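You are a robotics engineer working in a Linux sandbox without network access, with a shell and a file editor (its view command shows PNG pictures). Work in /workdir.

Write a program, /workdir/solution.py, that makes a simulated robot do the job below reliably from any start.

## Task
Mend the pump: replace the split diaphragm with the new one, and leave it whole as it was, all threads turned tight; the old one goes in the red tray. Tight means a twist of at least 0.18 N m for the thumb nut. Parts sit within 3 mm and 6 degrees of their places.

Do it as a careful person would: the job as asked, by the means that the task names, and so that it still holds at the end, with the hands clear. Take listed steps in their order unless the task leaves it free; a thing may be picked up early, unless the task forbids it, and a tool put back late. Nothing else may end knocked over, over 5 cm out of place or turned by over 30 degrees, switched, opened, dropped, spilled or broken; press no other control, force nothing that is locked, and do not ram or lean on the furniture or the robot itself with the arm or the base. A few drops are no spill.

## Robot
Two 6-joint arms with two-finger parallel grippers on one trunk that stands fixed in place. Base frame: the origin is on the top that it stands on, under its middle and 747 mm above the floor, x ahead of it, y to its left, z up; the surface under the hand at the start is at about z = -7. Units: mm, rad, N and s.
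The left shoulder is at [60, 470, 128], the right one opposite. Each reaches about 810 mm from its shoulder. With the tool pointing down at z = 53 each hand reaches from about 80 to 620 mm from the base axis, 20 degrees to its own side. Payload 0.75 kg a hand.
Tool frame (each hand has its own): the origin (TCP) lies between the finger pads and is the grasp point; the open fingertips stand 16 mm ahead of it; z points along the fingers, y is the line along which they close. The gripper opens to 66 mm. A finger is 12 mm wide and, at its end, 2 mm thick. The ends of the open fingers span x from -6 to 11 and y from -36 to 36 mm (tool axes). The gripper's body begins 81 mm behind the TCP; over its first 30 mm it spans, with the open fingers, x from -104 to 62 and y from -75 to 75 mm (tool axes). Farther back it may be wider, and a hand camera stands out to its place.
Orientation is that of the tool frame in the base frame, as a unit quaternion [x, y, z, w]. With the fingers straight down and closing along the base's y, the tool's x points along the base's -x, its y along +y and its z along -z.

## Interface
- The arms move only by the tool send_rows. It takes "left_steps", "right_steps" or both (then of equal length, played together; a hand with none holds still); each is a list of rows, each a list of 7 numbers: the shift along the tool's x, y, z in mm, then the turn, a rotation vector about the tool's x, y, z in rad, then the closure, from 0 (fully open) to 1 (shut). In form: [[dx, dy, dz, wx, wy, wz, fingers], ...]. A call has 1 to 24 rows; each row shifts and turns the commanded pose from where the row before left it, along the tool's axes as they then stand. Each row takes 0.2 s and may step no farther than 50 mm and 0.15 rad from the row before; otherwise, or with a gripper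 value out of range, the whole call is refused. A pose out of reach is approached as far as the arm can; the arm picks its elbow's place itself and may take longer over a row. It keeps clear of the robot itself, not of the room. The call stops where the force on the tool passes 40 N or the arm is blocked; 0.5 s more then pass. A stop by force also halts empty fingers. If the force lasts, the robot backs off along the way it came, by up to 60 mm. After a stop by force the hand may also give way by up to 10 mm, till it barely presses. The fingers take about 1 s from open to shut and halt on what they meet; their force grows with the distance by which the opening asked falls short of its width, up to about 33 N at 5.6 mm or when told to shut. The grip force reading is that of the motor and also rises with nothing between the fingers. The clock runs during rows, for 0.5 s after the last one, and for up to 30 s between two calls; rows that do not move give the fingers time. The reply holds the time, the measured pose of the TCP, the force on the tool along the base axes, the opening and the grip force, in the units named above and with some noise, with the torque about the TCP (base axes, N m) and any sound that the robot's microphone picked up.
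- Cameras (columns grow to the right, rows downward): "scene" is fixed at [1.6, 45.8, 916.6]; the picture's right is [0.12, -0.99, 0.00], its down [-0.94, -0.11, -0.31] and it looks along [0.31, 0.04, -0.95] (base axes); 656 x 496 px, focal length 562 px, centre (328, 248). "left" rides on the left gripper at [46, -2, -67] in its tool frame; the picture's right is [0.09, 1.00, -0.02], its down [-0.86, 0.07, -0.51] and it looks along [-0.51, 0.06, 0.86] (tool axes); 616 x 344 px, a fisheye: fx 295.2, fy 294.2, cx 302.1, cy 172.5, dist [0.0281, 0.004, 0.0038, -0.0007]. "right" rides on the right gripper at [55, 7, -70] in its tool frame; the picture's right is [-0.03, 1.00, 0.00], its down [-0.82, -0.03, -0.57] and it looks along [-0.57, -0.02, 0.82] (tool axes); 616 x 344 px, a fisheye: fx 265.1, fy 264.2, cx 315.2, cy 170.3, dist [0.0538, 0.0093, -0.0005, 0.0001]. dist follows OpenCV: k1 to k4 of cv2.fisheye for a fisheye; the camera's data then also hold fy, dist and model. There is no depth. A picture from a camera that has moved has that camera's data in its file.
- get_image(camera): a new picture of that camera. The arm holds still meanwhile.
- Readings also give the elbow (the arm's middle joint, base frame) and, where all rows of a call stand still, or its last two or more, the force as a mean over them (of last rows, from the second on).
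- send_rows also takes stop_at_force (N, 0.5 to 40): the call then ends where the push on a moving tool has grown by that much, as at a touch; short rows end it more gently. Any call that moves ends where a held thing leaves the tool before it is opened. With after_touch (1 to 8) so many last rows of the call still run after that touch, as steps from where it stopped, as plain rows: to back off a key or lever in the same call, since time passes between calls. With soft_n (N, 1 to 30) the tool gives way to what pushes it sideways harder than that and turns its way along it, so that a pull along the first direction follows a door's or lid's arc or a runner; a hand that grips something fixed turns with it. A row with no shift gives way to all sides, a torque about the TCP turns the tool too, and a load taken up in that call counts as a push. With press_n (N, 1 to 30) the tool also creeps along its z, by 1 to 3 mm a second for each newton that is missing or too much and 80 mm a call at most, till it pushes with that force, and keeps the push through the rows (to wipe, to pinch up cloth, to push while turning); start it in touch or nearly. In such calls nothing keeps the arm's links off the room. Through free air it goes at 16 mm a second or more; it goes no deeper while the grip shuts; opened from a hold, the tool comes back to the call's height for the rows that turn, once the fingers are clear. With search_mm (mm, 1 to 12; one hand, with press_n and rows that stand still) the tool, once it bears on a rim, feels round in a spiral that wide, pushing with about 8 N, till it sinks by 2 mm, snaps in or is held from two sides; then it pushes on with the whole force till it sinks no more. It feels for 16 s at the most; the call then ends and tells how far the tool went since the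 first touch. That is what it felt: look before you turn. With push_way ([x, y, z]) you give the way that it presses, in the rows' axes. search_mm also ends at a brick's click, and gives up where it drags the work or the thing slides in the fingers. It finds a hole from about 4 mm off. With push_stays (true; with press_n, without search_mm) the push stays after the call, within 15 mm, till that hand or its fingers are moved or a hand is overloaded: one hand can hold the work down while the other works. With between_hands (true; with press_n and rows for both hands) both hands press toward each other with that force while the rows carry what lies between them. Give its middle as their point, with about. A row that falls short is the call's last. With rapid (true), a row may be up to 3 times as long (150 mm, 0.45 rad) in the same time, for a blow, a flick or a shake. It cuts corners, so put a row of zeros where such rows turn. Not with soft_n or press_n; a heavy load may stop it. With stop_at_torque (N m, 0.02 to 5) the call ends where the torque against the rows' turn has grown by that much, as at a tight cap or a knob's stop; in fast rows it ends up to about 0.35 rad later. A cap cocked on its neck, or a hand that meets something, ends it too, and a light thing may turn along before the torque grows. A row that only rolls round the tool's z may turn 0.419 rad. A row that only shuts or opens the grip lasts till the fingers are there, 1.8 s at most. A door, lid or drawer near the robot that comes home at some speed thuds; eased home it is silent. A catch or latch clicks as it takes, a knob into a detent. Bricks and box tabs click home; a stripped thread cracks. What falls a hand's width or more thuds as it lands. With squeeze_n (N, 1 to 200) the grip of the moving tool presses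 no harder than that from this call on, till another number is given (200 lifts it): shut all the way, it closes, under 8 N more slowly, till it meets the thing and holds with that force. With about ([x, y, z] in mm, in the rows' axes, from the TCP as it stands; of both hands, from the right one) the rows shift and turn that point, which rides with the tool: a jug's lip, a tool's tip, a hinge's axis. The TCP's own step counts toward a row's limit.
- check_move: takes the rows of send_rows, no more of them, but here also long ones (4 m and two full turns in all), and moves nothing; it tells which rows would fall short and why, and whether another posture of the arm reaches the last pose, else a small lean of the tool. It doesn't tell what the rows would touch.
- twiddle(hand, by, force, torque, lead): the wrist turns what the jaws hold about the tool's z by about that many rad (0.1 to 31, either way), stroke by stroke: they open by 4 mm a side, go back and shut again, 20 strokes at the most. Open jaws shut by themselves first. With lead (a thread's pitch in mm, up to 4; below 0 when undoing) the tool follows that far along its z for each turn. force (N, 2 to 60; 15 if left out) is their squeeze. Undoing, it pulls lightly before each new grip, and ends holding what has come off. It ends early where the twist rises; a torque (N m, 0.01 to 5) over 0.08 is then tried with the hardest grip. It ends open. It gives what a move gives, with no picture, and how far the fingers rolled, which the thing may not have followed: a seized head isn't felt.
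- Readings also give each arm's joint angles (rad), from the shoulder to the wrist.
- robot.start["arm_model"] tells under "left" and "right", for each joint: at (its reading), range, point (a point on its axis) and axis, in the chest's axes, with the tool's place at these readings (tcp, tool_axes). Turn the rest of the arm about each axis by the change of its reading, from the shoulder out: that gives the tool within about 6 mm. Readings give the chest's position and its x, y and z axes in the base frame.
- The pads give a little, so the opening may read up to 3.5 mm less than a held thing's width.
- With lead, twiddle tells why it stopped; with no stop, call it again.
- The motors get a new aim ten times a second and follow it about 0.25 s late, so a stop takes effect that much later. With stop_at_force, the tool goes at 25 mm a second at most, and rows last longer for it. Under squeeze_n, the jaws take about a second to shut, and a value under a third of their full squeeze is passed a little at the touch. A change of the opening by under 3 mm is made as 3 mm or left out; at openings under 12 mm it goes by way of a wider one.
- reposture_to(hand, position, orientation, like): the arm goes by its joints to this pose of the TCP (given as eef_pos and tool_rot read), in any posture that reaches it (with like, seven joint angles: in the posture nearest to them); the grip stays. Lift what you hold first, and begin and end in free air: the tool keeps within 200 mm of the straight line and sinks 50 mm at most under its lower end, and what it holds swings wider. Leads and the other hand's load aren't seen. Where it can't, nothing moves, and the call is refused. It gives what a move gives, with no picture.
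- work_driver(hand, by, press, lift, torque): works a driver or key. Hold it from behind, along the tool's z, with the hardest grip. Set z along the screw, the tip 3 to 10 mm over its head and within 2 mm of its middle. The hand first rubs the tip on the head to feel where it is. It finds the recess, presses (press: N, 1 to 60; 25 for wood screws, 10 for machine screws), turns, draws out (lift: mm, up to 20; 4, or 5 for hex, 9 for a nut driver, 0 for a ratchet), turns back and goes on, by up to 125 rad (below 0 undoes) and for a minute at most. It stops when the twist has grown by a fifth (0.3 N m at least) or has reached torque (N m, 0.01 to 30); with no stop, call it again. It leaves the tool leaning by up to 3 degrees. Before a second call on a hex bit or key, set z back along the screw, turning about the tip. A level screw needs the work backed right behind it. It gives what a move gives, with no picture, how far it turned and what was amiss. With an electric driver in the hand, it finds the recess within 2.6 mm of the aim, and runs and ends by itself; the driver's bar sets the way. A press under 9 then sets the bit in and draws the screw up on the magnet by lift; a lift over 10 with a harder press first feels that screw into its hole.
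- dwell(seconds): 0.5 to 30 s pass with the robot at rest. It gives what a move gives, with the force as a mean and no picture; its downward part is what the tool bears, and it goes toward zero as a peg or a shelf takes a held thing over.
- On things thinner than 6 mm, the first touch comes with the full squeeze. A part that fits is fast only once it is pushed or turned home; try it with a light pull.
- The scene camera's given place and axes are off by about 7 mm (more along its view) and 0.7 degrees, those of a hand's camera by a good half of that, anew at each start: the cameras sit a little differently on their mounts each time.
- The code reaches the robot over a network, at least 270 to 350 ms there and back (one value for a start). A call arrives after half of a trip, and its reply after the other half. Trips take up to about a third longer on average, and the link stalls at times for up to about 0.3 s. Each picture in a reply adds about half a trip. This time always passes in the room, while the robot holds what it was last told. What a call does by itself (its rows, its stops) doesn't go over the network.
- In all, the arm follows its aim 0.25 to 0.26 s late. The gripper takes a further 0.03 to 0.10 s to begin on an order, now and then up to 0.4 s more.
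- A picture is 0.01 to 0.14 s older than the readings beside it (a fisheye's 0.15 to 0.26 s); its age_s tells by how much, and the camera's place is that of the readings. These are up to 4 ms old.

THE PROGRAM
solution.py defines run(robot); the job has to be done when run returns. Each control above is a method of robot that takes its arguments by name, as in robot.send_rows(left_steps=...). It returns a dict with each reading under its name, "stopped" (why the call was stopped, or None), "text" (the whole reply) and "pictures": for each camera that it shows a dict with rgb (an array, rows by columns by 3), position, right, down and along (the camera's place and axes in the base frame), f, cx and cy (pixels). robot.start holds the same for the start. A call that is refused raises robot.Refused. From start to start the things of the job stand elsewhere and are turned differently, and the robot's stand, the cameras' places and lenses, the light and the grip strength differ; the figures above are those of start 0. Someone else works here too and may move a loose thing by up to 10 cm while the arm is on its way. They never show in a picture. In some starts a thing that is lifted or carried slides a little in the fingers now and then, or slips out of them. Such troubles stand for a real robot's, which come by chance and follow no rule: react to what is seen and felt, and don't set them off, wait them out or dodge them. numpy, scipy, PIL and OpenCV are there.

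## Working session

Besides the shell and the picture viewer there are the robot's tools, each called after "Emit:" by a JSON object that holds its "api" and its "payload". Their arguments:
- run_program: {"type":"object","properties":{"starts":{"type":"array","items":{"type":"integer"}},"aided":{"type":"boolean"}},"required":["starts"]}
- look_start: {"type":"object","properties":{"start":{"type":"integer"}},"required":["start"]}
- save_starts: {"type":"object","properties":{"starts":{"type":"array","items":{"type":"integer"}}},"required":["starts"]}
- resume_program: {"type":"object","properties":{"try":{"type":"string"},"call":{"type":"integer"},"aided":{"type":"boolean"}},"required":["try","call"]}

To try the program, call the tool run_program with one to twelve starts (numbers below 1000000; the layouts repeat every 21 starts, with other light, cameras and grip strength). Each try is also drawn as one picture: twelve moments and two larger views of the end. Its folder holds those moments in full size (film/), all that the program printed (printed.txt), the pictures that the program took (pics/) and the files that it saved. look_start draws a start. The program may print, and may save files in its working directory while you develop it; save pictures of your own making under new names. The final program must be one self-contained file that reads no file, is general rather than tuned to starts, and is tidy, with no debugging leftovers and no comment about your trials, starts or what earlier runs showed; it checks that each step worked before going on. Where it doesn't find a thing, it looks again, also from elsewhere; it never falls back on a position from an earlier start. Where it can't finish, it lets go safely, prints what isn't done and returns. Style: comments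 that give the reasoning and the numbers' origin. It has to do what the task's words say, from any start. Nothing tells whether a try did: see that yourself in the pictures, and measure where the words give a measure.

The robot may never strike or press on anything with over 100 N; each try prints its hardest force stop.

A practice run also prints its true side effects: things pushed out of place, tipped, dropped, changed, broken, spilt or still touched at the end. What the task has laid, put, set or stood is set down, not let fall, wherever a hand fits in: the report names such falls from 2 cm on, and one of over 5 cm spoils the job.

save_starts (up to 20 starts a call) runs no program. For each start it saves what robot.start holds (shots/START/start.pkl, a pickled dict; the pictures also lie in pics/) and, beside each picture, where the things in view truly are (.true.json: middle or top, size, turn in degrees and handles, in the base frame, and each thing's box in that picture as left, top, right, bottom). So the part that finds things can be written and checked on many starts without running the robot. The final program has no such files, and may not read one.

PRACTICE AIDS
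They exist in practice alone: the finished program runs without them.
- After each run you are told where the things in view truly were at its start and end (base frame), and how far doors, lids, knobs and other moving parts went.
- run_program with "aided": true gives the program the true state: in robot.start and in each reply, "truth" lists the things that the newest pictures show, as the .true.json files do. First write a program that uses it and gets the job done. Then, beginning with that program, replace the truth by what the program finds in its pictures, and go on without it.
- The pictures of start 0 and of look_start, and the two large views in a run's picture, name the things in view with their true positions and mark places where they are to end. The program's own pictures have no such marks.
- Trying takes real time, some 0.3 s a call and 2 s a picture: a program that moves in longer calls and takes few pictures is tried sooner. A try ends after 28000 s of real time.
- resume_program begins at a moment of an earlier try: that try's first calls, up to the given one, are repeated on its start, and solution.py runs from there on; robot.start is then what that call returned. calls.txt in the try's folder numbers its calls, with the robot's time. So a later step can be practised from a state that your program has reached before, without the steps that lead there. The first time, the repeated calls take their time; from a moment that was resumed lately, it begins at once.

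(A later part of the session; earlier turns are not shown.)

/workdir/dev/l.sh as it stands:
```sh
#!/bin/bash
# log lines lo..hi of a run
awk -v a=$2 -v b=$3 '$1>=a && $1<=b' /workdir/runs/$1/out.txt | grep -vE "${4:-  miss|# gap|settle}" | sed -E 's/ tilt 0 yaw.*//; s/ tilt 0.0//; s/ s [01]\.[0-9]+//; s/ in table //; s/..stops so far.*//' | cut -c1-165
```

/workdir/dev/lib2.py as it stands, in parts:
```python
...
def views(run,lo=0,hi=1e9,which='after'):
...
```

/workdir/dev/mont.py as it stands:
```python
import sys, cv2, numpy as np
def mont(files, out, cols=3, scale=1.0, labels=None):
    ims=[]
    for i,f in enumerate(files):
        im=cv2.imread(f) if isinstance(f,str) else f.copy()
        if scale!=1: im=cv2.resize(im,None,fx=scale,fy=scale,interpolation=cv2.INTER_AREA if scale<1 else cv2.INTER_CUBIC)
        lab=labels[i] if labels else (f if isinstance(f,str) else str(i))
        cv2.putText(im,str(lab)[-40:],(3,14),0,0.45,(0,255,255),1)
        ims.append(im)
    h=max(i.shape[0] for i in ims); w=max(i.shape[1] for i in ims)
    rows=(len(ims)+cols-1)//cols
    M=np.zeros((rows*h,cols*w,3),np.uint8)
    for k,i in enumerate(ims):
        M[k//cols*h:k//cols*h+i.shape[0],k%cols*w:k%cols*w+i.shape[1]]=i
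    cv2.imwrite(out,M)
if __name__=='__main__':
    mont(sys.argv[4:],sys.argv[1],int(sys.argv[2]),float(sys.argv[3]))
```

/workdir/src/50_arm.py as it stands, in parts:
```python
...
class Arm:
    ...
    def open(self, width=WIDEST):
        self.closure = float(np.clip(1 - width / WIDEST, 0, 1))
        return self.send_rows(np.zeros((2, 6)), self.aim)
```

```bash
cd /workdir && bash dev/l.sh 054_start35 468 553 | cut -c1-150
```

```text
468    see keeper 0.18 |u| 0.6 at [179.4 163.6  89.4] yaw -31.5 tilt 0.8 in left [ 4.4  0.  21.7] | err [-4.6 -0.3 -0.7] tilt 1 yaw -166.0
468    see keeper 1.00 |u| 2.4 at [180.1 163.3  84.2] yaw -31.6 tilt 10.1 in left [ 3.6  0.1 26.9] | err [-2.9 -1.3 -6. ] tilt 1 yaw -166.0
468    see pump 0.84 |u| 0.5 at [224.6 153.1  -2.3] yaw -16.2 | err [-4.3 -1.2 -2. ]
469 1043.5s l move<insert 6 [180.3 168.7  85.2] F [ 2.6 -8.4  0.2] Mz 0.07 w 15.4   
470 1046.1s l home_in<line_up 8 [178.9 166.3  81.7] F [ 0.9 -3.2  1.8] Mz 0.05 w 15.4   
471    see keeper 0.92 |u| 0.4 at [179.8 165.4  54.2] yaw -31.2 tilt 0.6 in left [ 3.4  0.1 27.3] | err [-2.3 -1.5 -5.9] tilt 11 yaw -165.0
471    see pump 0.62 |u| 0.4 at [224.6 153.1  -2.3] yaw -16.1 | err [-4.3 -1.2 -2. ]
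471 # probe (0, 0) [-45.5  -0.7  55.4]
472 1048.6s l sink<insert 5 [178.  167.3  75.3] F [0.8 2.1 2.3] Mz -0.01 w 15.4   
472 # sunk [-46.3   0.6  -3.3]
473 1050.5s l press<pushed_home 5 [177.8 167.4  75.3] F [1.  0.  7.4] Mz -0.04 w 15.4   
474 1052.4s l press<pushed_home 5 [176.6 168.3  74.1] F [ 2.3 -3.6  8.9] Mz -0.04 w 15.4   
475 1054.3s l press<pushed_home 5 [173.6 170.6  69.2] F [-0.2 -4.6  8.3] Mz -0.01 w 15.4   
476 1056.2s l press<let_go 5 [173.7 171.1  69.2] F [-0.5  4.5 -2.8] Mz -0.1 w 15.4   
477 1057.8s l open<let_go 2 [173.9 171.2  69.1] F [ 0.2  2.2 -1.6] Mz 0.05 w 32.3   
478 1060.3s l move<back_off 8 [163.6 174.  127.1] F [-0.3 -3.  -1.3] Mz 0.0 w 32.3   
479 1062.0s l open<reach_for 2 [163.3 174.  127. ] F [-1.4  0.8 -4.6] Mz -0.05 w 0.0   
480 1065.0s l go<reach_for 10 [180.2 163.1 152.5] F [-2.9  6.7 -3.1] Mz -0.04 w 0.0   
481    see pump 0.69 |u| 0.2 at [224.6 153.1  -2.3] yaw -16.0 | err [-4.3 -1.2 -2. ]
481    see pump 0.70 |u| 0.1 at [224.6 153.1  -2.3] yaw -15.9 | err [-4.3 -1.2 -2. ]
481 # search 0.36 [222.6 157.1] -20.15
481    see pump 0.70 |u| 1.5 at [224.5 153.2  -2.3] yaw -16.0 | err [-4.4 -1.1 -2. ]
481 # search 0.26 [216.6 183.1] 7.85
481    see pump 0.17 |u| 2.8 at [216.6 183.1  -2.3] yaw 7.9 | err [-12.5  26.3  -2. ]
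481 # search 0.23 [290.6 179.1] -124.15
481    see pump 0.09 |u| 3.2 at [290.6 179.1  -2.3] yaw -124.1 | err [71.1 28.2 -2. ]
482 1071.3s l move<reach_for 7 [181.6 164.3 103. ] F [-0.7  1.7  1.7] Mz -0.01 w 0.0   
483    see pump 0.68 |u| 1.6 at [224.9 153.4  -2.3] yaw -16.1 | err [-4.  -0.9 -2. ]
483    see pump 0.70 |u| 0.6 at [225.2 154.   -2.3] yaw -16.5 | err [-3.7 -0.3 -2.1]
483 # search 0.31 [218.6 177.1] 0.03
483    see pump 0.45 |u| 6.4 at [218.6 177.1  -2.3] yaw 0.0 | err [-10.6  21.1  -2. ]
484 1077.3s l move<reach_for 6 [183.  161.7  80.1] F [0.  3.7 0.3] Mz -0.04 w 0.0   
486 1081.7s l sink<touch_down 5 [181.9 164.   71.8] F [ 0.8 -1.2  3. ] Mz 0.05 w 0.0   
487 1083.6s l sink<touch_down 5 [182.1 164.5  68.2] F [-2.2  5.3  0.7] Mz -0.05 w 0.0   
488 1085.5s l sink<touch_down 5 [182.1 164.6  67.8] F [-2.   3.7  9.4] Mz 0.04 w 0.0   
489 1087.4s l press<pushed_home 5 [181.9 164.5  67.8] F [ 1.7 -5.1 17.9] Mz 0.09 w 0.0   
490 1089.4s l press<pushed_home 5 [181.9 164.5  67.8] F [ 3.2 -3.8 22.2] Mz -0.02 w 0.0   
491 1091.3s l press<pushed_home 5 [181.8 164.6  67.8] F [  5.1 -10.3  34.9] Mz 0.06 w 0.0   
492 1092.9s l press<pushed_home 5 [182.5 165.   67.9] F [-1.3  1.8  4.4] Mz -0.04 w 0.6  stopped in row 4 (left hand): the force on the tool passed it
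492 # FAILED the left arm was stopped: stopped in row 4 (left hand): the force on the tool passed its limit at 40 N (the readings are from after the s
493 1094.4s l open<free_hands 2 [182.8 165.   67.9] F [0.9 1.5 0.4] Mz -0.01 w 16.6   
494 1097.1s l move<back_off 8 [183.5 163.2 127.2] F [ 1.1 -0.6 -3.7] Mz -0.02 w 16.6   
495 1099.0s l open<looks_at 2 [182.9 162.8 127. ] F [-0.1 -1.2 -3. ] Mz 0.03 w 65.9   
496 1100.8s l go<views 4 [180.7 171.1 148.3] F [ 2.8 -7.1  1.4] Mz -0.01 w 65.9   
498 1105.4s l go<views 15 [185.9 166.9 151.9] F [-1.3  1.1  0.2] Mz 0.05 w 65.9   
500 1111.1s l go<views 20 [149.5 155.4 154.6] F [0.  2.6 0.3] Mz -0.01 w 65.9   
501    see pump 0.70 |u| 1.4 at [224.8 153.5  -2.3] yaw -16.1 | err [-4.1 -0.8 -2.1]
501    see pump 0.67 |u| 0.3 at [224.2 154.1  -2.3] yaw -16.3 | err [-4.6 -0.2 -2. ]
501 # search 0.22 [180.9 177.4] 3.91
501    see pump 0.17 |u| 2.8 at [180.9 177.4  -2.3] yaw 3.9 | err [-48.2  20.9  -2. ]
501 # search 0.21 [224.9 167.4] -32.09
501    see pump 0.37 |u| 2.9 at [224.9 167.4  -2.3] yaw -32.1 | err [-3.3 14.6 -2. ]
501    see pump 0.77 |u| 1.2 at [224.6 153.4  -2.3] yaw -16.1 | err [-4.3 -0.9 -2.1]
501    see pump 0.66 |u| 2.1 at [224.5 153.4  -2.3] yaw -16.1 | err [-4.4 -0.9 -2. ]
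501    see pump 0.76 |u| 0.4 at [224.  152.9  -2.3] yaw -16.5 | err [-4.9 -1.4 -2. ]
501 # search 0.84 [130.7 164.1] -16.54
501    see keeper 0.14 |u| 0.3 at [179.9 166.   40.6] yaw -16.5 in pump [-45.   0.  42.] | err [44.9  8.  39.5] tilt 90 yaw 123.0
501    see keeper 0.16 |u| 1.4 at [179.9 166.   40.6] yaw -16.5 in pump [-45.   0.  42.] | err [44.9  8.  39.5] tilt 90 yaw 123.0
501    see keeper 0.31 |u| 2.9 at [179.9 166.   40.6] yaw -16.5 in pump [-45.   0.  42.] | err [44.9  8.  39.5] tilt 90 yaw 123.0
501    see keeper 0.08 |u| 1.5 at [179.9 166.   45.9] yaw -16.5 in pump [-45.    0.   47.2] | err [44.9  8.  44.8] tilt 90 yaw 123.0
501    see keeper 0.28 |u| 1.0 at [179.9 166.   45.9] yaw -16.5 in pump [-45.    0.   47.2] | err [44.9  8.  44.8] tilt 90 yaw 123.0
501    see keeper 0.20 |u| 1.9 at [179.9 166.   45.9] yaw -16.5 in pump [-45.    0.   47.2] | err [44.9  8.  44.8] tilt 90 yaw 123.0
501    see keeper 0.10 |u| 0.4 at [179.9 166.   51.2] yaw -16.5 in pump [-45.    0.   52.4] | err [44.9  8.  50.1] tilt 90 yaw 123.0
501    see keeper 0.34 |u| 0.3 at [179.9 166.   51.2] yaw -16.5 in pump [-45.    0.   52.4] | err [44.9  8.  50.1] tilt 90 yaw 123.0
501    see keeper 0.30 |u| 0.4 at [179.9 166.   51.2] yaw -16.5 in pump [-45.    0.   52.4] | err [44.9  8.  50.1] tilt 90 yaw 123.0
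501 # on pins keeper 0.65 [-45.   0.  42.]
501 # search 0.84 [130.7 164.1] -16.54
501 # examine keeper 0 0.65
501    see keeper 0.71 |u| 1.6 at [135.  168.9  14.7] yaw -22.5 tilt 26.4 | err [-2.1  8.7 12.9] tilt 90 yaw 123.0
501    see keeper 0.71 |u| 1.0 at [128.9 160.1  11.5] yaw 130.1 tilt 36.0 | err [-3.2  5.   9.1] tilt 90 yaw 123.0
501    see keeper 0.76 |u| 2.1 at [133.9 162.2   8.6] yaw -123.0 tilt 18.7 | err [-3.1  5.1  7.2] tilt 90 yaw 123.0
501    see keeper 0.73 |u| 1.0 at [135.1 168.9  14.8] yaw -51.0 tilt 26.3 | err [-2.1  8.7 12.9] tilt 90 yaw 123.0
501 # examine keeper 0.6 0.65
501    see keeper 0.74 |u| 2.1 at [134.2 167.7  12.3] yaw -12.6 tilt 94.9 | err [-2.3  3.   3.7] tilt 90 yaw 123.0
501    see keeper 0.87 |u| 1.3 at [128.2 170.3  19.5] yaw 29.7 tilt 79.8 | err [-3.4  6.4 12.7] tilt 90 yaw 123.0
501    see keeper 0.87 |u| 2.5 at [128.  169.3  18.7] yaw 33.2 tilt 75.1 | err [-3.4  5.7 12.4] tilt 90 yaw 123.0
501    see keeper 0.73 |u| 1.6 at [124.6 156.4   7.3] yaw 124.1 tilt 85.8 | err [-4.7  2.2 -0.2] tilt 90 yaw 123.0
501    see keeper 0.82 |u| 2.7 at [124.  155.8   5.4] yaw 122.8 tilt 86.0 | err [-5.2  1.5 -2.1] tilt 90 yaw 123.0
501    see keeper 0.85 |u| 1.3 at [134.5 157.7  19.6] yaw -150.7 tilt 99.6 | err [-3.9  5.6 10.4] tilt 90 yaw 123.0
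501    see keeper 0.77 |u| 2.3 at [134.9 158.   19.7] yaw -147.7 tilt 99.3 | err [-3.7  5.7 10.6] tilt 90 yaw 123.0
501    see keeper 0.89 |u| 2.1 at [136.8 163.    8.2] yaw -63.7 tilt 94.7 | err [-4.4  1.9 -0.3] tilt 90 yaw 123.0
501    see keeper 0.90 |u| 2.4 at [136.3 162.5   6.5] yaw -62.3 tilt 95.5 | err [-4.8  1.3 -2.1] tilt 90 yaw 123.0
501    see keeper 0.71 |u| 1.6 at [136.2 164.    8.4] yaw -56.5 tilt 96.2 | err [-4.5  2.2 -0.4] tilt 90 yaw 123.0
501    see keeper 0.87 |u| 2.5 at [135.7 163.2   6.4] yaw -57.5 tilt 94.9 | err [-5.1  1.5 -2.2] tilt 90 yaw 123.0
501 # examine keeper 1.57 0.73
501    see keeper 0.73 |u| 1.1 at [127.2 161.3  18. ] yaw 94.8 tilt 136.8 | err [-3.2  4.   5. ] tilt 90 yaw 123.0
501    see keeper 0.74 |u| 2.1 at [135.9 158.5  26.2] yaw -150.6 tilt 112.9 | err [-2.5  5.9 15.5] tilt 90 yaw 123.0
501 # examine keeper 2.3 0.73
501 # examine keeper 3.14 0.73
501 # hollow 0.0
501 # hollow -0.12
502 1120.9s l open<reach_for 2 [149.3 155.4 154.6] F [ 0.8  1.7 -0.3] Mz 0.01 w 32.0   
503 1125.1s l go<reach_for 16 [117.7 180.2  84.4] F [-1.7 -3.5 -0.6] Mz 0.03 w 32.0   
504    see keeper 0.92 |u| 1.5 at [124.  156.    4.8] yaw -58.6 tilt 86.3 | err [-5.1  1.6 -2.8] tilt 90 yaw 123.0
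505 1128.1s l move<reach_for 7 [125.4 169.8  36.9] F [-0.5 -1.5  1.7] Mz 0.02 w 32.0   
506    see keeper 0.94 |u| 0.7 at [123.9 155.8   4.8] yaw -58.2 tilt 86.9 | err [-5.2  1.5 -2.8] tilt 90 yaw 123.0
507 1130.9s l move<reach_for 6 [128.3 162.5  20.8] F [-2.1  6.7 10.2] Mz 0.05 w 31.7   
511 1140.2s l open<pinch 2 [129.9 154.1  25.5] F [ 0.1 -2.2 16. ] Mz -0.04 w 0.0   
511 # FAILED the fingers have missed the keeper
512 1142.7s l move<back_off 8 [122.  173.5  76.5] F [ 0.8  0.2 -4. ] Mz -0.04 w 0.0   
513 1144.8s l open<looks_at 2 [122.  173.5  76.5] F [ 1.  -0.7 -3. ] Mz -0.05 w 65.6   
514 1147.7s l go<views 10 [184.1 170.7 147.2] F [-3.7  6.4 -3.3] Mz 0.01 w 65.6   
516 1152.0s l go<views 14 [184.9 160.6 147.8] F [-3.1  7.5 -3.1] Mz 0.04 w 65.6   
518 1156.0s l go<views 12 [202.8 215.8 141.4] F [ 4.4 -6.5  1.3] Mz -0.05 w 65.6   
519    see pump 0.71 |u| 4.0 at [224.5 153.2  -2.3] yaw -16.1 | err [-5.4 -0.1 -2. ]
519    see pump 0.79 |u| 1.4 at [224.6 153.2  -2.3] yaw -16.1 | err [-5.3 -0.1 -2. ]
519    see pump 0.77 |u| 1.8 at [224.6 153.3  -2.3] yaw -16.1 | err [-5.3 -0.  -2. ]
519    see keeper 0.42 |u| 0.1 at [180.4 166.1  40.7] yaw -16.1 in pump [-45.   0.  42.] | err [ 64.4 202.1  39.6] tilt 90 yaw -94.0
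519    see keeper 0.47 |u| 0.3 at [180.4 166.1  40.7] yaw -16.1 in pump [-45.   0.  42.] | err [ 64.4 202.1  39.6] tilt 90 yaw -94.0
519    see keeper 0.10 |u| 1.6 at [180.4 166.1  40.7] yaw -16.1 in pump [-45.   0.  42.] | err [ 64.4 202.1  39.6] tilt 90 yaw -94.0
519    see keeper 0.18 |u| 0.3 at [180.4 166.1  46. ] yaw -16.1 in pump [-45.    0.   47.2] | err [ 64.4 202.1  44.9] tilt 90 yaw -94.0
519    see keeper 0.27 |u| 1.4 at [180.4 166.1  46. ] yaw -16.1 in pump [-45.    0.   47.2] | err [ 64.4 202.1  44.9] tilt 90 yaw -94.0
519    see keeper 0.12 |u| 0.5 at [180.4 166.1  46. ] yaw -16.1 in pump [-45.    0.   47.2] | err [ 64.4 202.1  44.9] tilt 90 yaw -94.0
519    see keeper 0.14 |u| 0.9 at [180.4 166.1  51.3] yaw -16.1 in pump [-45.    0.   52.4] | err [ 64.4 202.1  50.2] tilt 90 yaw -94.0
519    see keeper 0.29 |u| 0.4 at [180.4 166.1  51.3] yaw -16.1 in pump [-45.    0.   52.4] | err [ 64.4 202.1  50.2] tilt 90 yaw -94.0
519    see keeper 0.00 |u| 0.0 at [180.4 166.1  51.3] yaw -16.1 in pump [-45.    0.   52.4] | err [ 64.4 202.1  50.2] tilt 90 yaw -94.0
519 # on pins keeper 0.65 [-95.2 -25.    7. ]
520 1159.7s l go<views 8 [158.9 159.6 128.3] F [-2.4  6.5 -2.6] Mz 0.01 w 65.6   
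522 1164.2s l go<views 15 [147.3 185.5 125.7] F [ 3.7 -5.4  1.3] Mz -0.02 w 65.6   
524 1168.1s l go<views 11 [ 94.4 182.4 137.3] F [ 0.2 -3.1 -0.9] Mz 0.04 w 65.6   
525 # examine keeper 0 0.65
525 # examine keeper 0.6 0.65
525 # examine keeper 1.57 0.65
525 # examine keeper 2.3 0.65
525 # examine keeper 3.14 0.65
526 1172.9s l go<views 8 [121.3 152.2 163.8] F [-0.8  3.7 -2.5] Mz -0.05 w 65.6   
528 1177.3s l go<views 14 [119.7 146.7 209.9] F [ 1.  -3.8 -0.5] Mz 0.0 w 65.6   
530 1182.4s l go<rest 17 [261.5 579.4 224.9] F [6.3 2.8 3. ] Mz 0.01 w 65.6   
531 # search 0.57 [100. -42.] -58.23
531 # search 0.51 [ 302. -122.] -58.23
531 # search 0.5 [250. -20.] -58.23
532 1188.7s r go<views 22 [ 90.  -72.7 148.3] F [-0.3 -6.4 -2.1] Mz -0.02 w 65.6   
534 1191.9s r go<views 8 [104.1 -19.8 203.9] F [ -1.4 -15.6  -6.5] Mz 0.01 w 65.6   
535 # search 0.65 [108. -34.] -58.23
536 1195.9s r go<views 12 [103.9 -78.9 119.9] F [ 0.7  4.8 -1.6] Mz -0.03 w 65.6   
538 1199.6s r go<views 11 [151.5 -44.1 120.8] F [-2.6 -5.1 -0.5] Mz -0.11 w 65.6   
540 1205.6s r go<views 22 [123.   11.9 125.7] F [ 0.3 -1.1  0.7] Mz -0.02 w 65.6   
541 # examine keeper 0 0.65
541 # examine keeper 0.6 0.65
541 # examine keeper 1.57 0.65
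541 # examine keeper 2.3 0.65
541 # examine keeper 3.14 0.65
542 1209.0s r go<views 8 [ 327.1 -104.3  157.7] F [-0.6 -1.1 -2.9] Mz 0.01 w 65.6   
543 # search 0.22 [ 312. -124.] -58.23
544 1211.3s r go<views 4 [343.9 -93.9 122.8] F [-8.1 -9.4 -4.2] Mz -0.03 w 65.6   
546 1215.5s r go<views 13 [ 329.2 -163.3  123.1] F [ 3.1  2.6 -1.6] Mz -0.03 w 65.6   
548 1219.9s r go<views 14 [ 288.3 -167.7  128.5] F [5.7 5.8 0.7] Mz 0.0 w 65.6   
549 # search 0.26 [ 302. -122.] -58.23
549    see keeper 0.71 |u| 3.1 at [ 315.5 -117.3    3.5] yaw -58.2 | err [199.5 -81.3   2.4] tilt 90 yaw -94.0
549 # examine keeper 0 0.68
549    see keeper 0.76 |u| 3.1 at [ 314.2 -116.9   -3.1] yaw -55.5 tilt 22.6 | err [196.4 -82.8  -4.7] tilt 90 yaw -94.0
549    see keeper 0.79 |u| 1.5 at [ 316.  -114.9    1.7] yaw -53.5 tilt 27.0 | err [198.1 -81.4  -0.2] tilt 90 yaw -94.0
549    see keeper 0.88 |u| 1.1 at [ 306.5 -114.     3. ] yaw 53.4 tilt 50.4 | err [195.  -80.9  -0.6] tilt 90 yaw -94.0
549    see keeper 0.71 |u| 2.2 at [ 308.5 -122.7   -1.7] yaw -170.4 tilt 26.5 | err [192.8 -83.6  -3.5] tilt 90 yaw -94.0
549    see keeper 0.79 |u| 1.9 at [ 311.5 -120.9    4.6] yaw -171.4 tilt 26.6 | err [196.  -81.9   2.8] tilt 90 yaw -94.0
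549    see keeper 0.82 |u| 2.0 at [ 310.6 -122.5   -2.1] yaw -133.8 tilt 33.4 | err [192.2 -83.5  -4.4] tilt 90 yaw -94.0
549    see keeper 0.77 |u| 2.4 at [ 313.9 -120.6    4.8] yaw -134.1 tilt 31.3 | err [195.8 -81.7   2.7] tilt 90 yaw -94.0
549    see keeper 0.83 |u| 2.2 at [ 314.8 -119.6    4.7] yaw -103.8 tilt 30.3 | err [196.3 -81.1   2.6] tilt 90 yaw -94.0
549 # examine keeper 0.6 0.69
549    see keeper 0.75 |u| 0.8 at [ 313.1 -110.8   10.6] yaw -17.6 tilt 82.5 | err [195.  -81.3   3.5] tilt 90 yaw -94.0
549    see keeper 0.93 |u| 2.2 at [ 304.7 -111.1    2.3] yaw 0.1 tilt 90.5 | err [188.7 -82.   -5.8] tilt 90 yaw -94.0
549    see keeper 0.75 |u| 1.9 at [ 300.7 -115.4    9.7] yaw 76.7 tilt 87.4 | err [191.5 -81.    2. ] tilt 90 yaw -94.0
549    see keeper 0.83 |u| 1.2 at [ 300.8 -115.7    9.6] yaw 76.8 tilt 87.0 | err [191.5 -81.3   1.9] tilt 90 yaw -94.0
549    see keeper 0.94 |u| 1.8 at [ 305.8 -124.7    3.4] yaw -180.0 tilt 91.5 | err [189.8 -81.8  -4.8] tilt 90 yaw -94.0
549    see keeper 0.73 |u| 1.8 at [ 314.1 -120.9    2.7] yaw -97.8 tilt 97.4 | err [191.3 -83.9  -6.2] tilt 90 yaw -94.0
549 # examine keeper 1.57 0.69
549    see keeper 0.86 |u| 2.0 at [ 313.  -114.7   16.7] yaw -21.2 tilt 152.2 | err [195.9 -81.7   2.6] tilt 90 yaw -94.0
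549    see keeper 0.87 |u| 3.6 at [ 296.7 -121.9   12.6] yaw 155.1 tilt 114.0 | err [182.2 -79.8   1.8] tilt 90 yaw -94.0
549    see keeper 0.77 |u| 2.8 at [ 307.1 -125.8    9.4] yaw 166.5 tilt 113.1 | err [192.3 -83.6  -1.3] tilt 90 yaw -94.0
549    see keeper 0.88 |u| 1.3 at [ 315.2 -120.5   12.9] yaw -128.6 tilt 133.9 | err [195.3 -81.5   0.2] tilt 90 yaw -94.0
549 # examine keeper 2.3 0.69
549    see keeper 0.74 |u| 2.5 at [ 310.5 -120.4    6.9] yaw -58.2 tilt 180.0 | err [194.5 -84.4  -8. ] tilt 90 yaw -94.0
549    see keeper 0.71 |u| 3.1 at [ 315.6 -117.3   17.3] yaw -58.2 tilt 180.0 | err [199.6 -81.3   2.4] tilt 90 yaw -94.0
549 # examine keeper 3.14 0.69
549 # hollow -0.47
549 # hollow 0.0
550 1228.8s r go<rest 24 [ 260.6 -578.   229.8] F [ 1.3 -0.6 -2.5] Mz -0.02 w 65.6   
551 1231.2s r open<reach_for 2 [ 260.6 -578.   229.8] F [ 1.9  0.3 -2.7] Mz -0.04 w 32.6   
552 1235.4s r go<reach_for 16 [ 328.1 -150.3   82.5] F [-3.  -2.9 -0.6] Mz 0.05 w 32.6   
553    see keeper 0.52 |u| 1.3 at [ 306.3 -113.9    3.3] yaw 54.5 tilt 51.7 | err [194.9 -80.8  -0.4] tilt 90 yaw -94.0
553    see keeper 0.57 |u| 1.9 at [ 313.8 -115.1   -2.2] yaw 53.4 | err [197.8 -79.1  -3.3] tilt 90 yaw -94.0
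553 # search 0.39 [336.5 -30. ] 53.35
553    see keeper nan |u| 1.9 at [336.5 -30.   -2.3] yaw 53.4 | err [220.5   6.   -3.4] tilt 90 yaw -94.0
553 # search 0.33 [288.5 -20. ] 53.35
553    see keeper nan |u| 1.9 at [288.5 -20.   -2.3] yaw 53.4 | err [172.5  16.   -3.4] tilt 90 yaw -94.0
553 # FAILED the keeper has moved
```

```bash
cd /workdir && bash dev/l.sh 054_start35 455 468 | cut -c1-150; ls runs/054_start35/ov | sed -n '/046/,/0510/p' | tr '\n' ' '; cat dev/slides.py; cat dev/lib2.py
```

```text
455 1015.4s l move<back_off 8 [218.4 153.6 108.7] F [ 1.8 -2.1 -3.6] Mz 0.0 w 31.7   
455 ## STEP 12 fit the keeper t 1015.4 cpu 56
456 1016.9s l open<reach_for 2 [218.4 153.6 108.7] F [ 1.3 -1.8 -3.2] Mz 0.0 w 31.7   
457 1021.0s l go<reach_for 16 [ 50.1 163.9  87.3] F [-0.1 -5.9 -2. ] Mz 0.08 w 31.7   
458    see keeper 1.00 |u| 1.2 at [ 50.  165.2  -2.6] yaw -60.0 | err [-4.   3.2 -2.7]
459 1023.7s l move<reach_for 6 [ 50.5 164.4  40.1] F [0.8 2.6 0.5] Mz 0.02 w 31.7   
460    see keeper 1.00 |u| 1.3 at [ 49.9 165.2  -2.9] yaw -60.0 | err [-4.1  3.2 -3. ]
461 1026.4s l move<reach_for 6 [ 50.3 161.4  21.2] F [-1.4  0.6  1.1] Mz -0.01 w 31.7   
463 1030.6s l open<pinch 2 [ 50.6 161.1  17.9] F [ 0.5 -5.4  7.7] Mz 0.04 w 15.4   
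464 1033.7s l move<lift 11 [ 51. 161.  42.] F [-0.2 -3.  -4.2] Mz 0.01 w 15.4   
465    see keeper 1.00 |u| 1.9 at [ 50.8 165.4  20.5] yaw -90.5 tilt 0.6 in left [ 4.4  0.  21.7] | err [-4.2  3.5 -2.6]
466 1036.1s l move<draw_clear 3 [ 50.2 162.1  42.5] F [-0.2 -6.  -2.6] Mz 0.03 w 15.4   
467 1040.7s l go<come_over 18 [183.5 161.7 110.8] F [ 0.  -0.8  2. ] Mz 0.01 w 15.4   
468    see keeper 0.18 |u| 0.6 at [179.4 163.6  89.4] yaw -31.5 tilt 0.8 in left [ 4.4  0.  21.7] | err [-4.6 -0.3 -0.7] tilt 1 yaw -166.0
468    see keeper 1.00 |u| 2.4 at [180.1 163.3  84.2] yaw -31.6 tilt 10.1 in left [ 3.6  0.1 26.9] | err [-2.9 -1.3 -6. ] tilt 1 yaw -166.0
468    see pump 0.84 |u| 0.5 at [224.6 153.1  -2.3] yaw -16.2 | err [-4.3 -1.2 -2. ]
0460.jpg 0465.jpg 0468.jpg 0471.jpg 0481.jpg 0483.jpg 0497.jpg 0499.jpg 0501.jpg 0504.jpg 0506.jpg 0515.jpg 0517.jpg 0519.jpg 0521.jpg 0523.jpg 0525.jpg 0527.jpg 0529.jpg 0531.jpg 0533.jpg 0535.jpg 0537.jpg 0539.jpg 0541.jpg 0543.jpg 0545.jpg 0547.jpg 0549.jpg 0553.jpg 0557.jpg 0559.jpg 0561.jpg 0564.jpg 0566.jpg 0568.jpg 0574.jpg 0579.jpg 0581.jpg 0583.jpg import sys,glob,re,numpy as np
for d in sorted(sum((glob.glob(f'/workdir/runs/{a}*') for a in sys.argv[1:]),[])):
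    cur=None; out=[]; w=None
    def fl():
        if cur and cur[2]:
            v=np.array(list(cur[2].values())); dv=v-cur[3]
            if abs(dv).max()>1.6: out.append(f"   {cur[0]} w{cur[1]} n{list(cur[2])[0]} first {cur[3]} "+' '.join(f"({x[0]:.1f},{x[2]:.1f})" for x in dv))
    n=0
    for l in open(d+'/out.txt'):
        m=re.search(r'open<pinch.* w ([\d.]+)',l)
        if m: fl(); cur=None; w=m[1]
        m=re.match(r'(\d+) +see (.*?) ([\d.]+|nan) \|u.* in (left|right) \[(.*?)\]',l)
        if m:
            v=np.array(m[5].split(),float)
            if cur is None: cur=[m[2],w,{},v]; n+=1
            cur[2][m[1]]=v
        if 'left the tool' in l and 'FAILED' not in l: out.append('   LEFT '+l[:80])
    fl(); print(d[14:],n); print(*out,sep='\n') if out else 0
import sys,glob; sys.path.insert(0,'/workdir/dev')
from mont import mont
for f in sorted(glob.glob('/workdir/src/*.py'))+['/workdir/dev/hooks.py']: exec(compile(open(f).read(),f,'exec'))
np.set_printoptions(precision=2,suppress=True,linewidth=200)
SHOW=set()
def log(k,*a):
    if k in SHOW: print('  #',k,*[round(float(x),2) if isinstance(x,(float,np.floating)) else x for x in a if not isinstance(x,Picture)])
def load(f):
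    out=[]; f=open(f,'rb')
    while True:
        try: out.append(pickle.load(f))
        except Exception: return out
def views(run,lo=0,hi=1e9,which='after'):
    d=glob.glob(f'/workdir/runs/{run}*')[0] if not os.path.exists(f'/workdir/runs/{run}') else f'/workdir/runs/{run}'; out={}; p=None
    L=load(d+'/log.pkl'); files=iter(sorted((f for f in glob.glob(d+'/pics/*.png') if not os.path.basename(f).startswith('000_')),key=lambda f:int(os.path.basename(f).split('_')[0]))[-sum(x[0]=='get_image' for x in L):])
    for n,kw,r in L:
        if n=='get_image':
            c=kw['camera']; p=None; file=next(files); assert file.endswith(c+'.png')
            if lo<=r['n']<=hi:
                r['pictures'][c]['rgb']=cv2.imread(file)[...,::-1]
                p=out[r['n']]=Picture(r,c); p.truth=r.get('truth'); p.n=r['n']; p.fits=[]
        elif n=='note' and p is not None:
            for k in ('before','after'):
                if k in kw: setattr(p,k,kw[k])
    for p in out.values():
        p.w=world_from(getattr(p,which,p.before))
        p.joints={k:a.q for k,a in p.w.arms.items()}
    return out
def draw(p,w=None,names=None):
    w=w or p.w; p.fits=[]; N=list(w.things); sc=[w.in_view(p,n) for n in N]
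    for n in names or [n for n in N if n not in('stand','leaflet')]:
        try: e=visible_edges(p,sc,N.index(n),w.hidden_by_arms(p)); p.fits.append(dict(e,sup=np.ones(len(e['uv']))))
        except Exception: pass
    return overlay(p)
def ck(run,i):
    n,i,d,v=pickle.load(open(f'/workdir/runs/{run}/ck_{i}.pkl','rb')); job=Job.__new__(Job); vars(job).update(v); job.world=world_from(d); job.hands=list(job.world.arms.values()); return job
def things(w):
    for n in w.things: T=w.pose(n); print(' ',n,w.things[n].parent,T[:3,3].round(1),np.degrees(heading(T)).round())
```

```bash
cd /workdir && cat src/20_shape.py; cat > /tmp/a.py <<'E'
exec(open('/workdir/dev/lib2.py').read())
V=views('054_start35',465,471,'before')
ims=[]
for n,p in V.items():
    raw=np.ascontiguousarray(p.rgb[...,::-1]).astype(np.uint8) if p.rgb.max()>2 else (p.rgb[...,::-1]*255).astype(np.uint8)
    ov=cv2.imread(f'/workdir/runs/054_start35/ov/{n:04d}.jpg'); k=ov.shape[1]//616
    a=cv2.resize(raw[90:210,230:350],(480,480),interpolation=cv2.INTER_CUBIC); b=cv2.resize(ov[90*k:210*k,230*k:350*k],(480,480),interpolation=cv2.INTER_CUBIC)
    ims.append(np.vstack([a,b]))
cv2.imwrite('/workdir/view/a.jpg',np.hstack(ims))
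E
python3 /tmp/a.py
```

```text
# ---------------------------------------------------------------- shapes and their edges

DARK = 18.0       # added to grey levels before ratios are taken, so that grain in black stays small
# Rough colours as the cameras show them; only the direction of a contrast is used.
PAINT = {"table": (165, 160, 148), "cover": (62, 60, 58), "vent": (105, 103, 100),
         "wood": (150, 105, 62), "brass": (170, 128, 42), "hole": (35, 32, 28),
         "cream": (150, 143, 125), "white": (195, 192, 178), "worn": (108, 104, 98), "blue": (48, 85, 125), "red": (150, 45, 42),
         "rubber": (32, 31, 31), "steel": (135, 135, 135), "copper": (150, 80, 42),
         "iron": (72, 70, 70), "black": (12, 12, 12)}
COLOURS = np.array(list(PAINT.values()), float)
# Brightness and two colour differences; the latter count more as shadows leave them alone.
OPPONENT = np.array([[1 / 3, 1 / 3, 1 / 3], [1.2, -1.2, 0], [0.6, 0.6, -1.2]], np.float32)


def box(x0, x1, y0, y1, z0, z1, paint, edges=True):
    return [0, (x0 + x1) / 2, (y0 + y1) / 2, (x1 - x0) / 2, (y1 - y0) / 2, z0, z1,
            list(PAINT).index(paint), edges]


def disc(x, y, radius, z0, z1, paint, edges=True):
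    return [1, x, y, radius, radius, z0, z1, list(PAINT).index(paint), edges]


class Shape:
    """A rigid part made of upright boxes and cylinders."""

    def __init__(self, solids, step=2.0):
        self.solids, self.step = np.array(solids, float), step

    def outline(self, eye):
        """Points on all edges and contours as seen from eye: places, tangents, edge numbers."""
        runs = []

        def line(a, b):
            a, b = np.array(a), np.array(b)
            length = np.linalg.norm(b - a)
            if length > 2:
                n = int(np.clip(length / self.step, 2, 24))
                t = (np.arange(n)[:, None] + 0.7) / (n + 0.4)
                runs.append((a + t * (b - a), np.tile((b - a) / length, (n, 1))))

        for is_round, x, y, hx, hy, z0, z1, _, edges in self.solids:
            if not edges:
                continue
            levels = (z1, z0) if z1 - z0 > 0.5 else (z1,)
            if is_round:
                a = np.linspace(0, 2 * np.pi, 4 * int(np.clip(2 * hx / self.step, 3, 12)), False)
                ring = np.c_[np.cos(a), np.sin(a), 0 * a]
                for z in levels:
                    for arc in np.split(ring, 4):
                        runs.append(([x, y, z] + hx * arc, arc[:, [1, 0, 2]] * [-1, 1, 0]))
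                way = np.arctan2(eye[1] - y, eye[0] - x)
                half = np.arccos(min(1.0, hx / np.hypot(eye[0] - x, eye[1] - y)))
                corners = [(x + hx * np.cos(b), y + hx * np.sin(b))
                           for b in (way - half, way + half) if half > 0.3]
            else:
                corners = [(x - hx, y - hy), (x + hx, y - hy), (x + hx, y + hy), (x - hx, y + hy)]
                for z in levels:
                    for i in range(4):
                        line((*corners[i - 1], z), (*corners[i], z))
            for corner in corners:
                line((*corner, z0), (*corner, z1))
        number = np.concatenate([np.full(len(p), i) for i, (p, _) in enumerate(runs)])
        return np.vstack([p for p, _ in runs]), np.vstack([t for _, t in runs]), number

    def points(self):
        return self.outline([0, 999, 0])[0]

    def distance(self, points):
        """How far each point is from the shape; below zero inside it."""
        is_round, x, y, hx, hy, z0, z1, _, _ = self.solids.T
        dx, dy = abs(points[:, :1] - x), abs(points[:, 1:2] - y)
        out = np.stack([np.where(is_round, np.hypot(dx, dy), dx) - hx, np.where(is_round, -np.inf, dy - hy),
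                        np.maximum(z0 - points[:, 2:], points[:, 2:] - z1)])
        return (np.linalg.norm(np.maximum(out, 0), axis=0) + np.minimum(out.max(0), 0)).min(1)

    def cast(self, eye, rays, shrink=0.0):
        """First hit of each ray: how far (in ray lengths), its paint, and the face (0 is level)."""
        is_round, x, y, hx, hy, z0, z1, paint, _ = self.solids.T
        hx, hy = hx - shrink, hy - shrink
        dx, dy, dz = (np.where(abs(rays) < 1e-9, 1e-9, rays).T)[:, :, None]
        ox, oy = eye[0] - x, eye[1] - y

        def slab(low, high, d):
            return np.minimum(low / d, high / d), np.maximum(low / d, high / d)

        x_in, x_out = slab(-hx - ox, hx - ox, dx)
        y_in, y_out = slab(-hy - oy, hy - oy, dy)
        z_in, z_out = slab(z0 + shrink - eye[2], z1 - shrink - eye[2], dz)
        a, b = dx * dx + dy * dy, dx * ox + dy * oy
        square = b * b - a * (ox * ox + oy * oy - hx * hx)
        root = np.sqrt(np.maximum(square, 0))
        side_in = np.where(is_round, np.where(square > 0, (-b - root) / a, np.inf),
                           np.maximum(x_in, y_in))
        side_out = np.where(is_round, (-b + root) / a, np.minimum(x_out, y_out))
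        t = np.maximum(side_in, z_in)
        t[(t > np.minimum(side_out, z_out)) | (t < 0)] = np.inf
        face = np.where(z_in >= side_in, 0, np.where(is_round, 3 + np.arange(len(x)), 1 + (x_in > y_in)))
        first = (np.arange(len(rays)), t.argmin(1))
        return t[first], paint[first[1]].astype(int), face[first]


def trace(scene, rays, shrink=0.0):
    """Casts camera rays at (shape, pose in the camera's frame, size) triples."""
    far, paint, face = np.full(len(rays), np.inf), np.zeros(len(rays), int), np.zeros(len(rays), int)
    for shape, T, size in scene:
        t, p, f = shape.cast(inv(T)[:3, 3] / size, rays @ T[:3, :3] / size, shrink)
        nearer = t < far
        far[nearer], paint[nearer], face[nearer] = t[nearer], p[nearer], f[nearer]
    return far, paint, face


def visible_edges(picture, scene, index, hidden):
    """The edge points of one thing of the scene that should show, with their expected contrast."""
    shape, T, size = scene[index]
    points, tangents, number = shape.outline(inv(T)[:3, 3] / size)
    X = carry(T, points * size)
    uv = picture.project(X)
    keep = picture.inside(uv) & ~hidden(uv, X)
    keep[keep] = trace(scene, X[keep], 0.02)[0] > 0.9995
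    points, number, X, uv = points[keep], number[keep], X[keep], uv[keep]
    along = picture.project(X + 0.1 * tangents[keep] @ T[:3, :3].T) - uv
    normal = unit(along[:, ::-1] * [1, -1])
    (far_a, paint_a, face_a), (far_b, paint_b, face_b) = (
        trace(scene, picture.rays(uv + side * normal)) for side in (-1.3, 1.3))

    def shade(paint, face):                       # the light comes from above
        return np.log(COLOURS[paint] * np.where(face, 0.75, 1.0)[:, None] + DARK) @ OPPONENT.T

    contrast = shade(paint_b, face_b) - shade(paint_a, face_a)
    known = np.linalg.norm(contrast, axis=1) > 0.36
    # An edge that runs toward the camera is too short to measure.
    keep = (((paint_a != paint_b) | (face_a != face_b))
            & (np.linalg.norm(along, axis=1) * np.linalg.norm(X, axis=1) > 0.025 * picture.focal[0]))
    edges = {"point": points, "uv": uv, "normal": normal, "contrast": unit(contrast), "known": known,
             "number": number + 1000 * index, "thing": np.full(len(uv), index)}
    return {key: value[keep] for key, value in edges.items()}


def edge_strength(picture, edges, uv, blur):
    """How much the places uv (edge points by tries) look like their edges, and the raw slope."""
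    du, dv, mean = picture.slopes(blur)
    normal = edges["normal"].astype(np.float32)
    slope = sample(du, uv) * normal[:, None, :1] + sample(dv, uv) * normal[:, None, 1:]
    step = (slope / sample(mean, uv)) @ OPPONENT.T
    whole = np.sqrt(np.einsum("ijk,ijk->ij", step, step)) + 1e-6
    agree = np.maximum(np.einsum("ijk,ik->ij", step, edges["contrast"].astype(np.float32)), 0)
    return np.where(edges["known"][:, None], agree * agree / whole, 0.6 * whole), slope


def find_edges(picture, edges, uv, reach, blur):
    """The likeliest edge within reach pixels across each point: offset, weight, and way to bright."""
    offsets = np.arange(-reach - 1, reach + 2, dtype=np.float32)
    strength, slope = edge_strength(
        picture, edges, uv[:, None] + offsets[None, :, None] * edges["normal"][:, None], blur)
    steep = np.linalg.norm(slope, axis=2)
    peak = (steep[:, 1:-1] >= steep[:, :-2]) & (steep[:, 1:-1] > steep[:, 2:])
    sure = peak * strength[:, 1:-1] ** 2 / (strength[:, 1:-1] ** 2 + 0.13 ** 2)
    rows = np.arange(len(uv))
    best = (sure * np.exp(-(offsets[1:-1] / reach) ** 2)).argmax(1)
    before, top, after = steep[rows, best], steep[rows, best + 1], steep[rows, best + 2]
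    fraction = np.clip(0.5 * (after - before) / np.maximum(2 * top - before - after, 1e-6), -0.5, 0.5)
    weight = sure[rows, best] * (sure[rows, best] > 0.15) * picture.inside(uv)
    return offsets[best + 1] + fraction, weight, np.tanh(slope[rows, best + 1].mean(1) / 60)


def share_found(picture, edges, uv):
    """How many of the edges that should be plain lie at uv. Glare can turn a contrast round, so any counts."""
    found = np.zeros(len(uv), bool)
    for known in (edges["known"], found.copy()):
        offset, weight, _ = find_edges(picture, dict(edges, known=known), uv, 2, 0.8)
        found |= (weight > 0) & (abs(offset) < 1.1)
    return found[edges["known"]].mean()


def align(picture, edges, flow, start=None):
    """Fits edge points to a picture.

    flow (points by 2 by unknowns) tells how the points move in the picture per standard deviation
    of each unknown. Returns the unknowns, their information matrix, and each point's misfit and
    support (0 to 1).
    """
    count, unknowns = len(flow), flow.shape[2]
    across = np.einsum("ij,ijk->ik", edges["normal"], flow)
    spread = np.sqrt((flow ** 2).sum((1, 2)).mean() / 2)          # pixels of doubt
    # Errors along one edge go together, so a long edge counts like a few points only.
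    _, which, members = np.unique(edges["number"], return_inverse=True, return_counts=True)
    trust = np.where(edges["known"], 1.0, 0.4) / (0.5 ** 2 + members[which] * 0.3 ** 2)

    def refine(u, reaches):
        for reach in reaches:
            offset, weight, bright = find_edges(picture, edges, edges["uv"] + flow @ u, reach,
                                                0.8 if reach < 6 else 1.6)
            # One more unknown: bright areas bleed over dark ones by a fraction of a pixel.
            A, target = np.c_[across, 0.3 * bright], across @ u + offset
            misfit = offset
            for _ in range(3):
                support = weight / (1 + (misfit / (0.45 * reach)) ** 2) ** 2
                w = support * trust * min(1.0, (3 / reach) ** 2)
                information = A.T @ (A * w[:, None]) + np.eye(unknowns + 1)
                solution = np.linalg.solve(information, A.T @ (w * target))
                misfit = target - A @ solution
            u = solution[:-1]
        merit = 2 * (support * trust).sum() - 0.5 * u @ u
        return merit, u, np.linalg.inv(information)[:-1, :-1], misfit, support

    if start is not None:
        return refine(start, (3, 2, 2))[1:]
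    guesses = [np.zeros(unknowns)]
    if spread > 1.5:
        # Too unsure to go to the nearest edge: try poses drawn from the doubt, coarse to fine.
        rng = np.random.default_rng(0)
        some = rng.choice(count, min(count, 220), False, trust / trust.sum())
        few = {key: value[some] for key, value in edges.items()}
        tries, width = 1.2 * rng.standard_normal((2500, unknowns)), 0.4
        for blur in (3.2, 1.6, 1.6) if spread > 7 else (1.6, 1.6):
            uv = few["uv"][:, None] + (flow[some] @ tries.T).transpose(0, 2, 1)
            strength = edge_strength(picture, few, uv, blur)[0]
            score = (strength / (strength + 0.3)).mean(0) - 0.0005 * (tries ** 2).sum(1)
            kept = []
            for i in np.argsort(-score)[:200]:
                if all(np.abs(uv[:, i] - uv[:, k]).mean() > 0.7 * blur for k in kept):
                    kept.append(i)
                if len(kept) == 12:
                    break
            best = tries[kept]
            jitter = width * rng.standard_normal((len(best), 90, unknowns)) * rng.random((1, 90, 1))
            tries, width = np.vstack([best, (best[:, None] + jitter).reshape(-1, unknowns)]), width * 0.6
        guesses += list(best[:5])
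    fits = [refine(u, (5, 3, 2) if spread > 1.0 else (3, 2)) for u in guesses]
    return refine(max(fits, key=lambda fit: fit[0])[1], (3, 2, 2))[1:]
```

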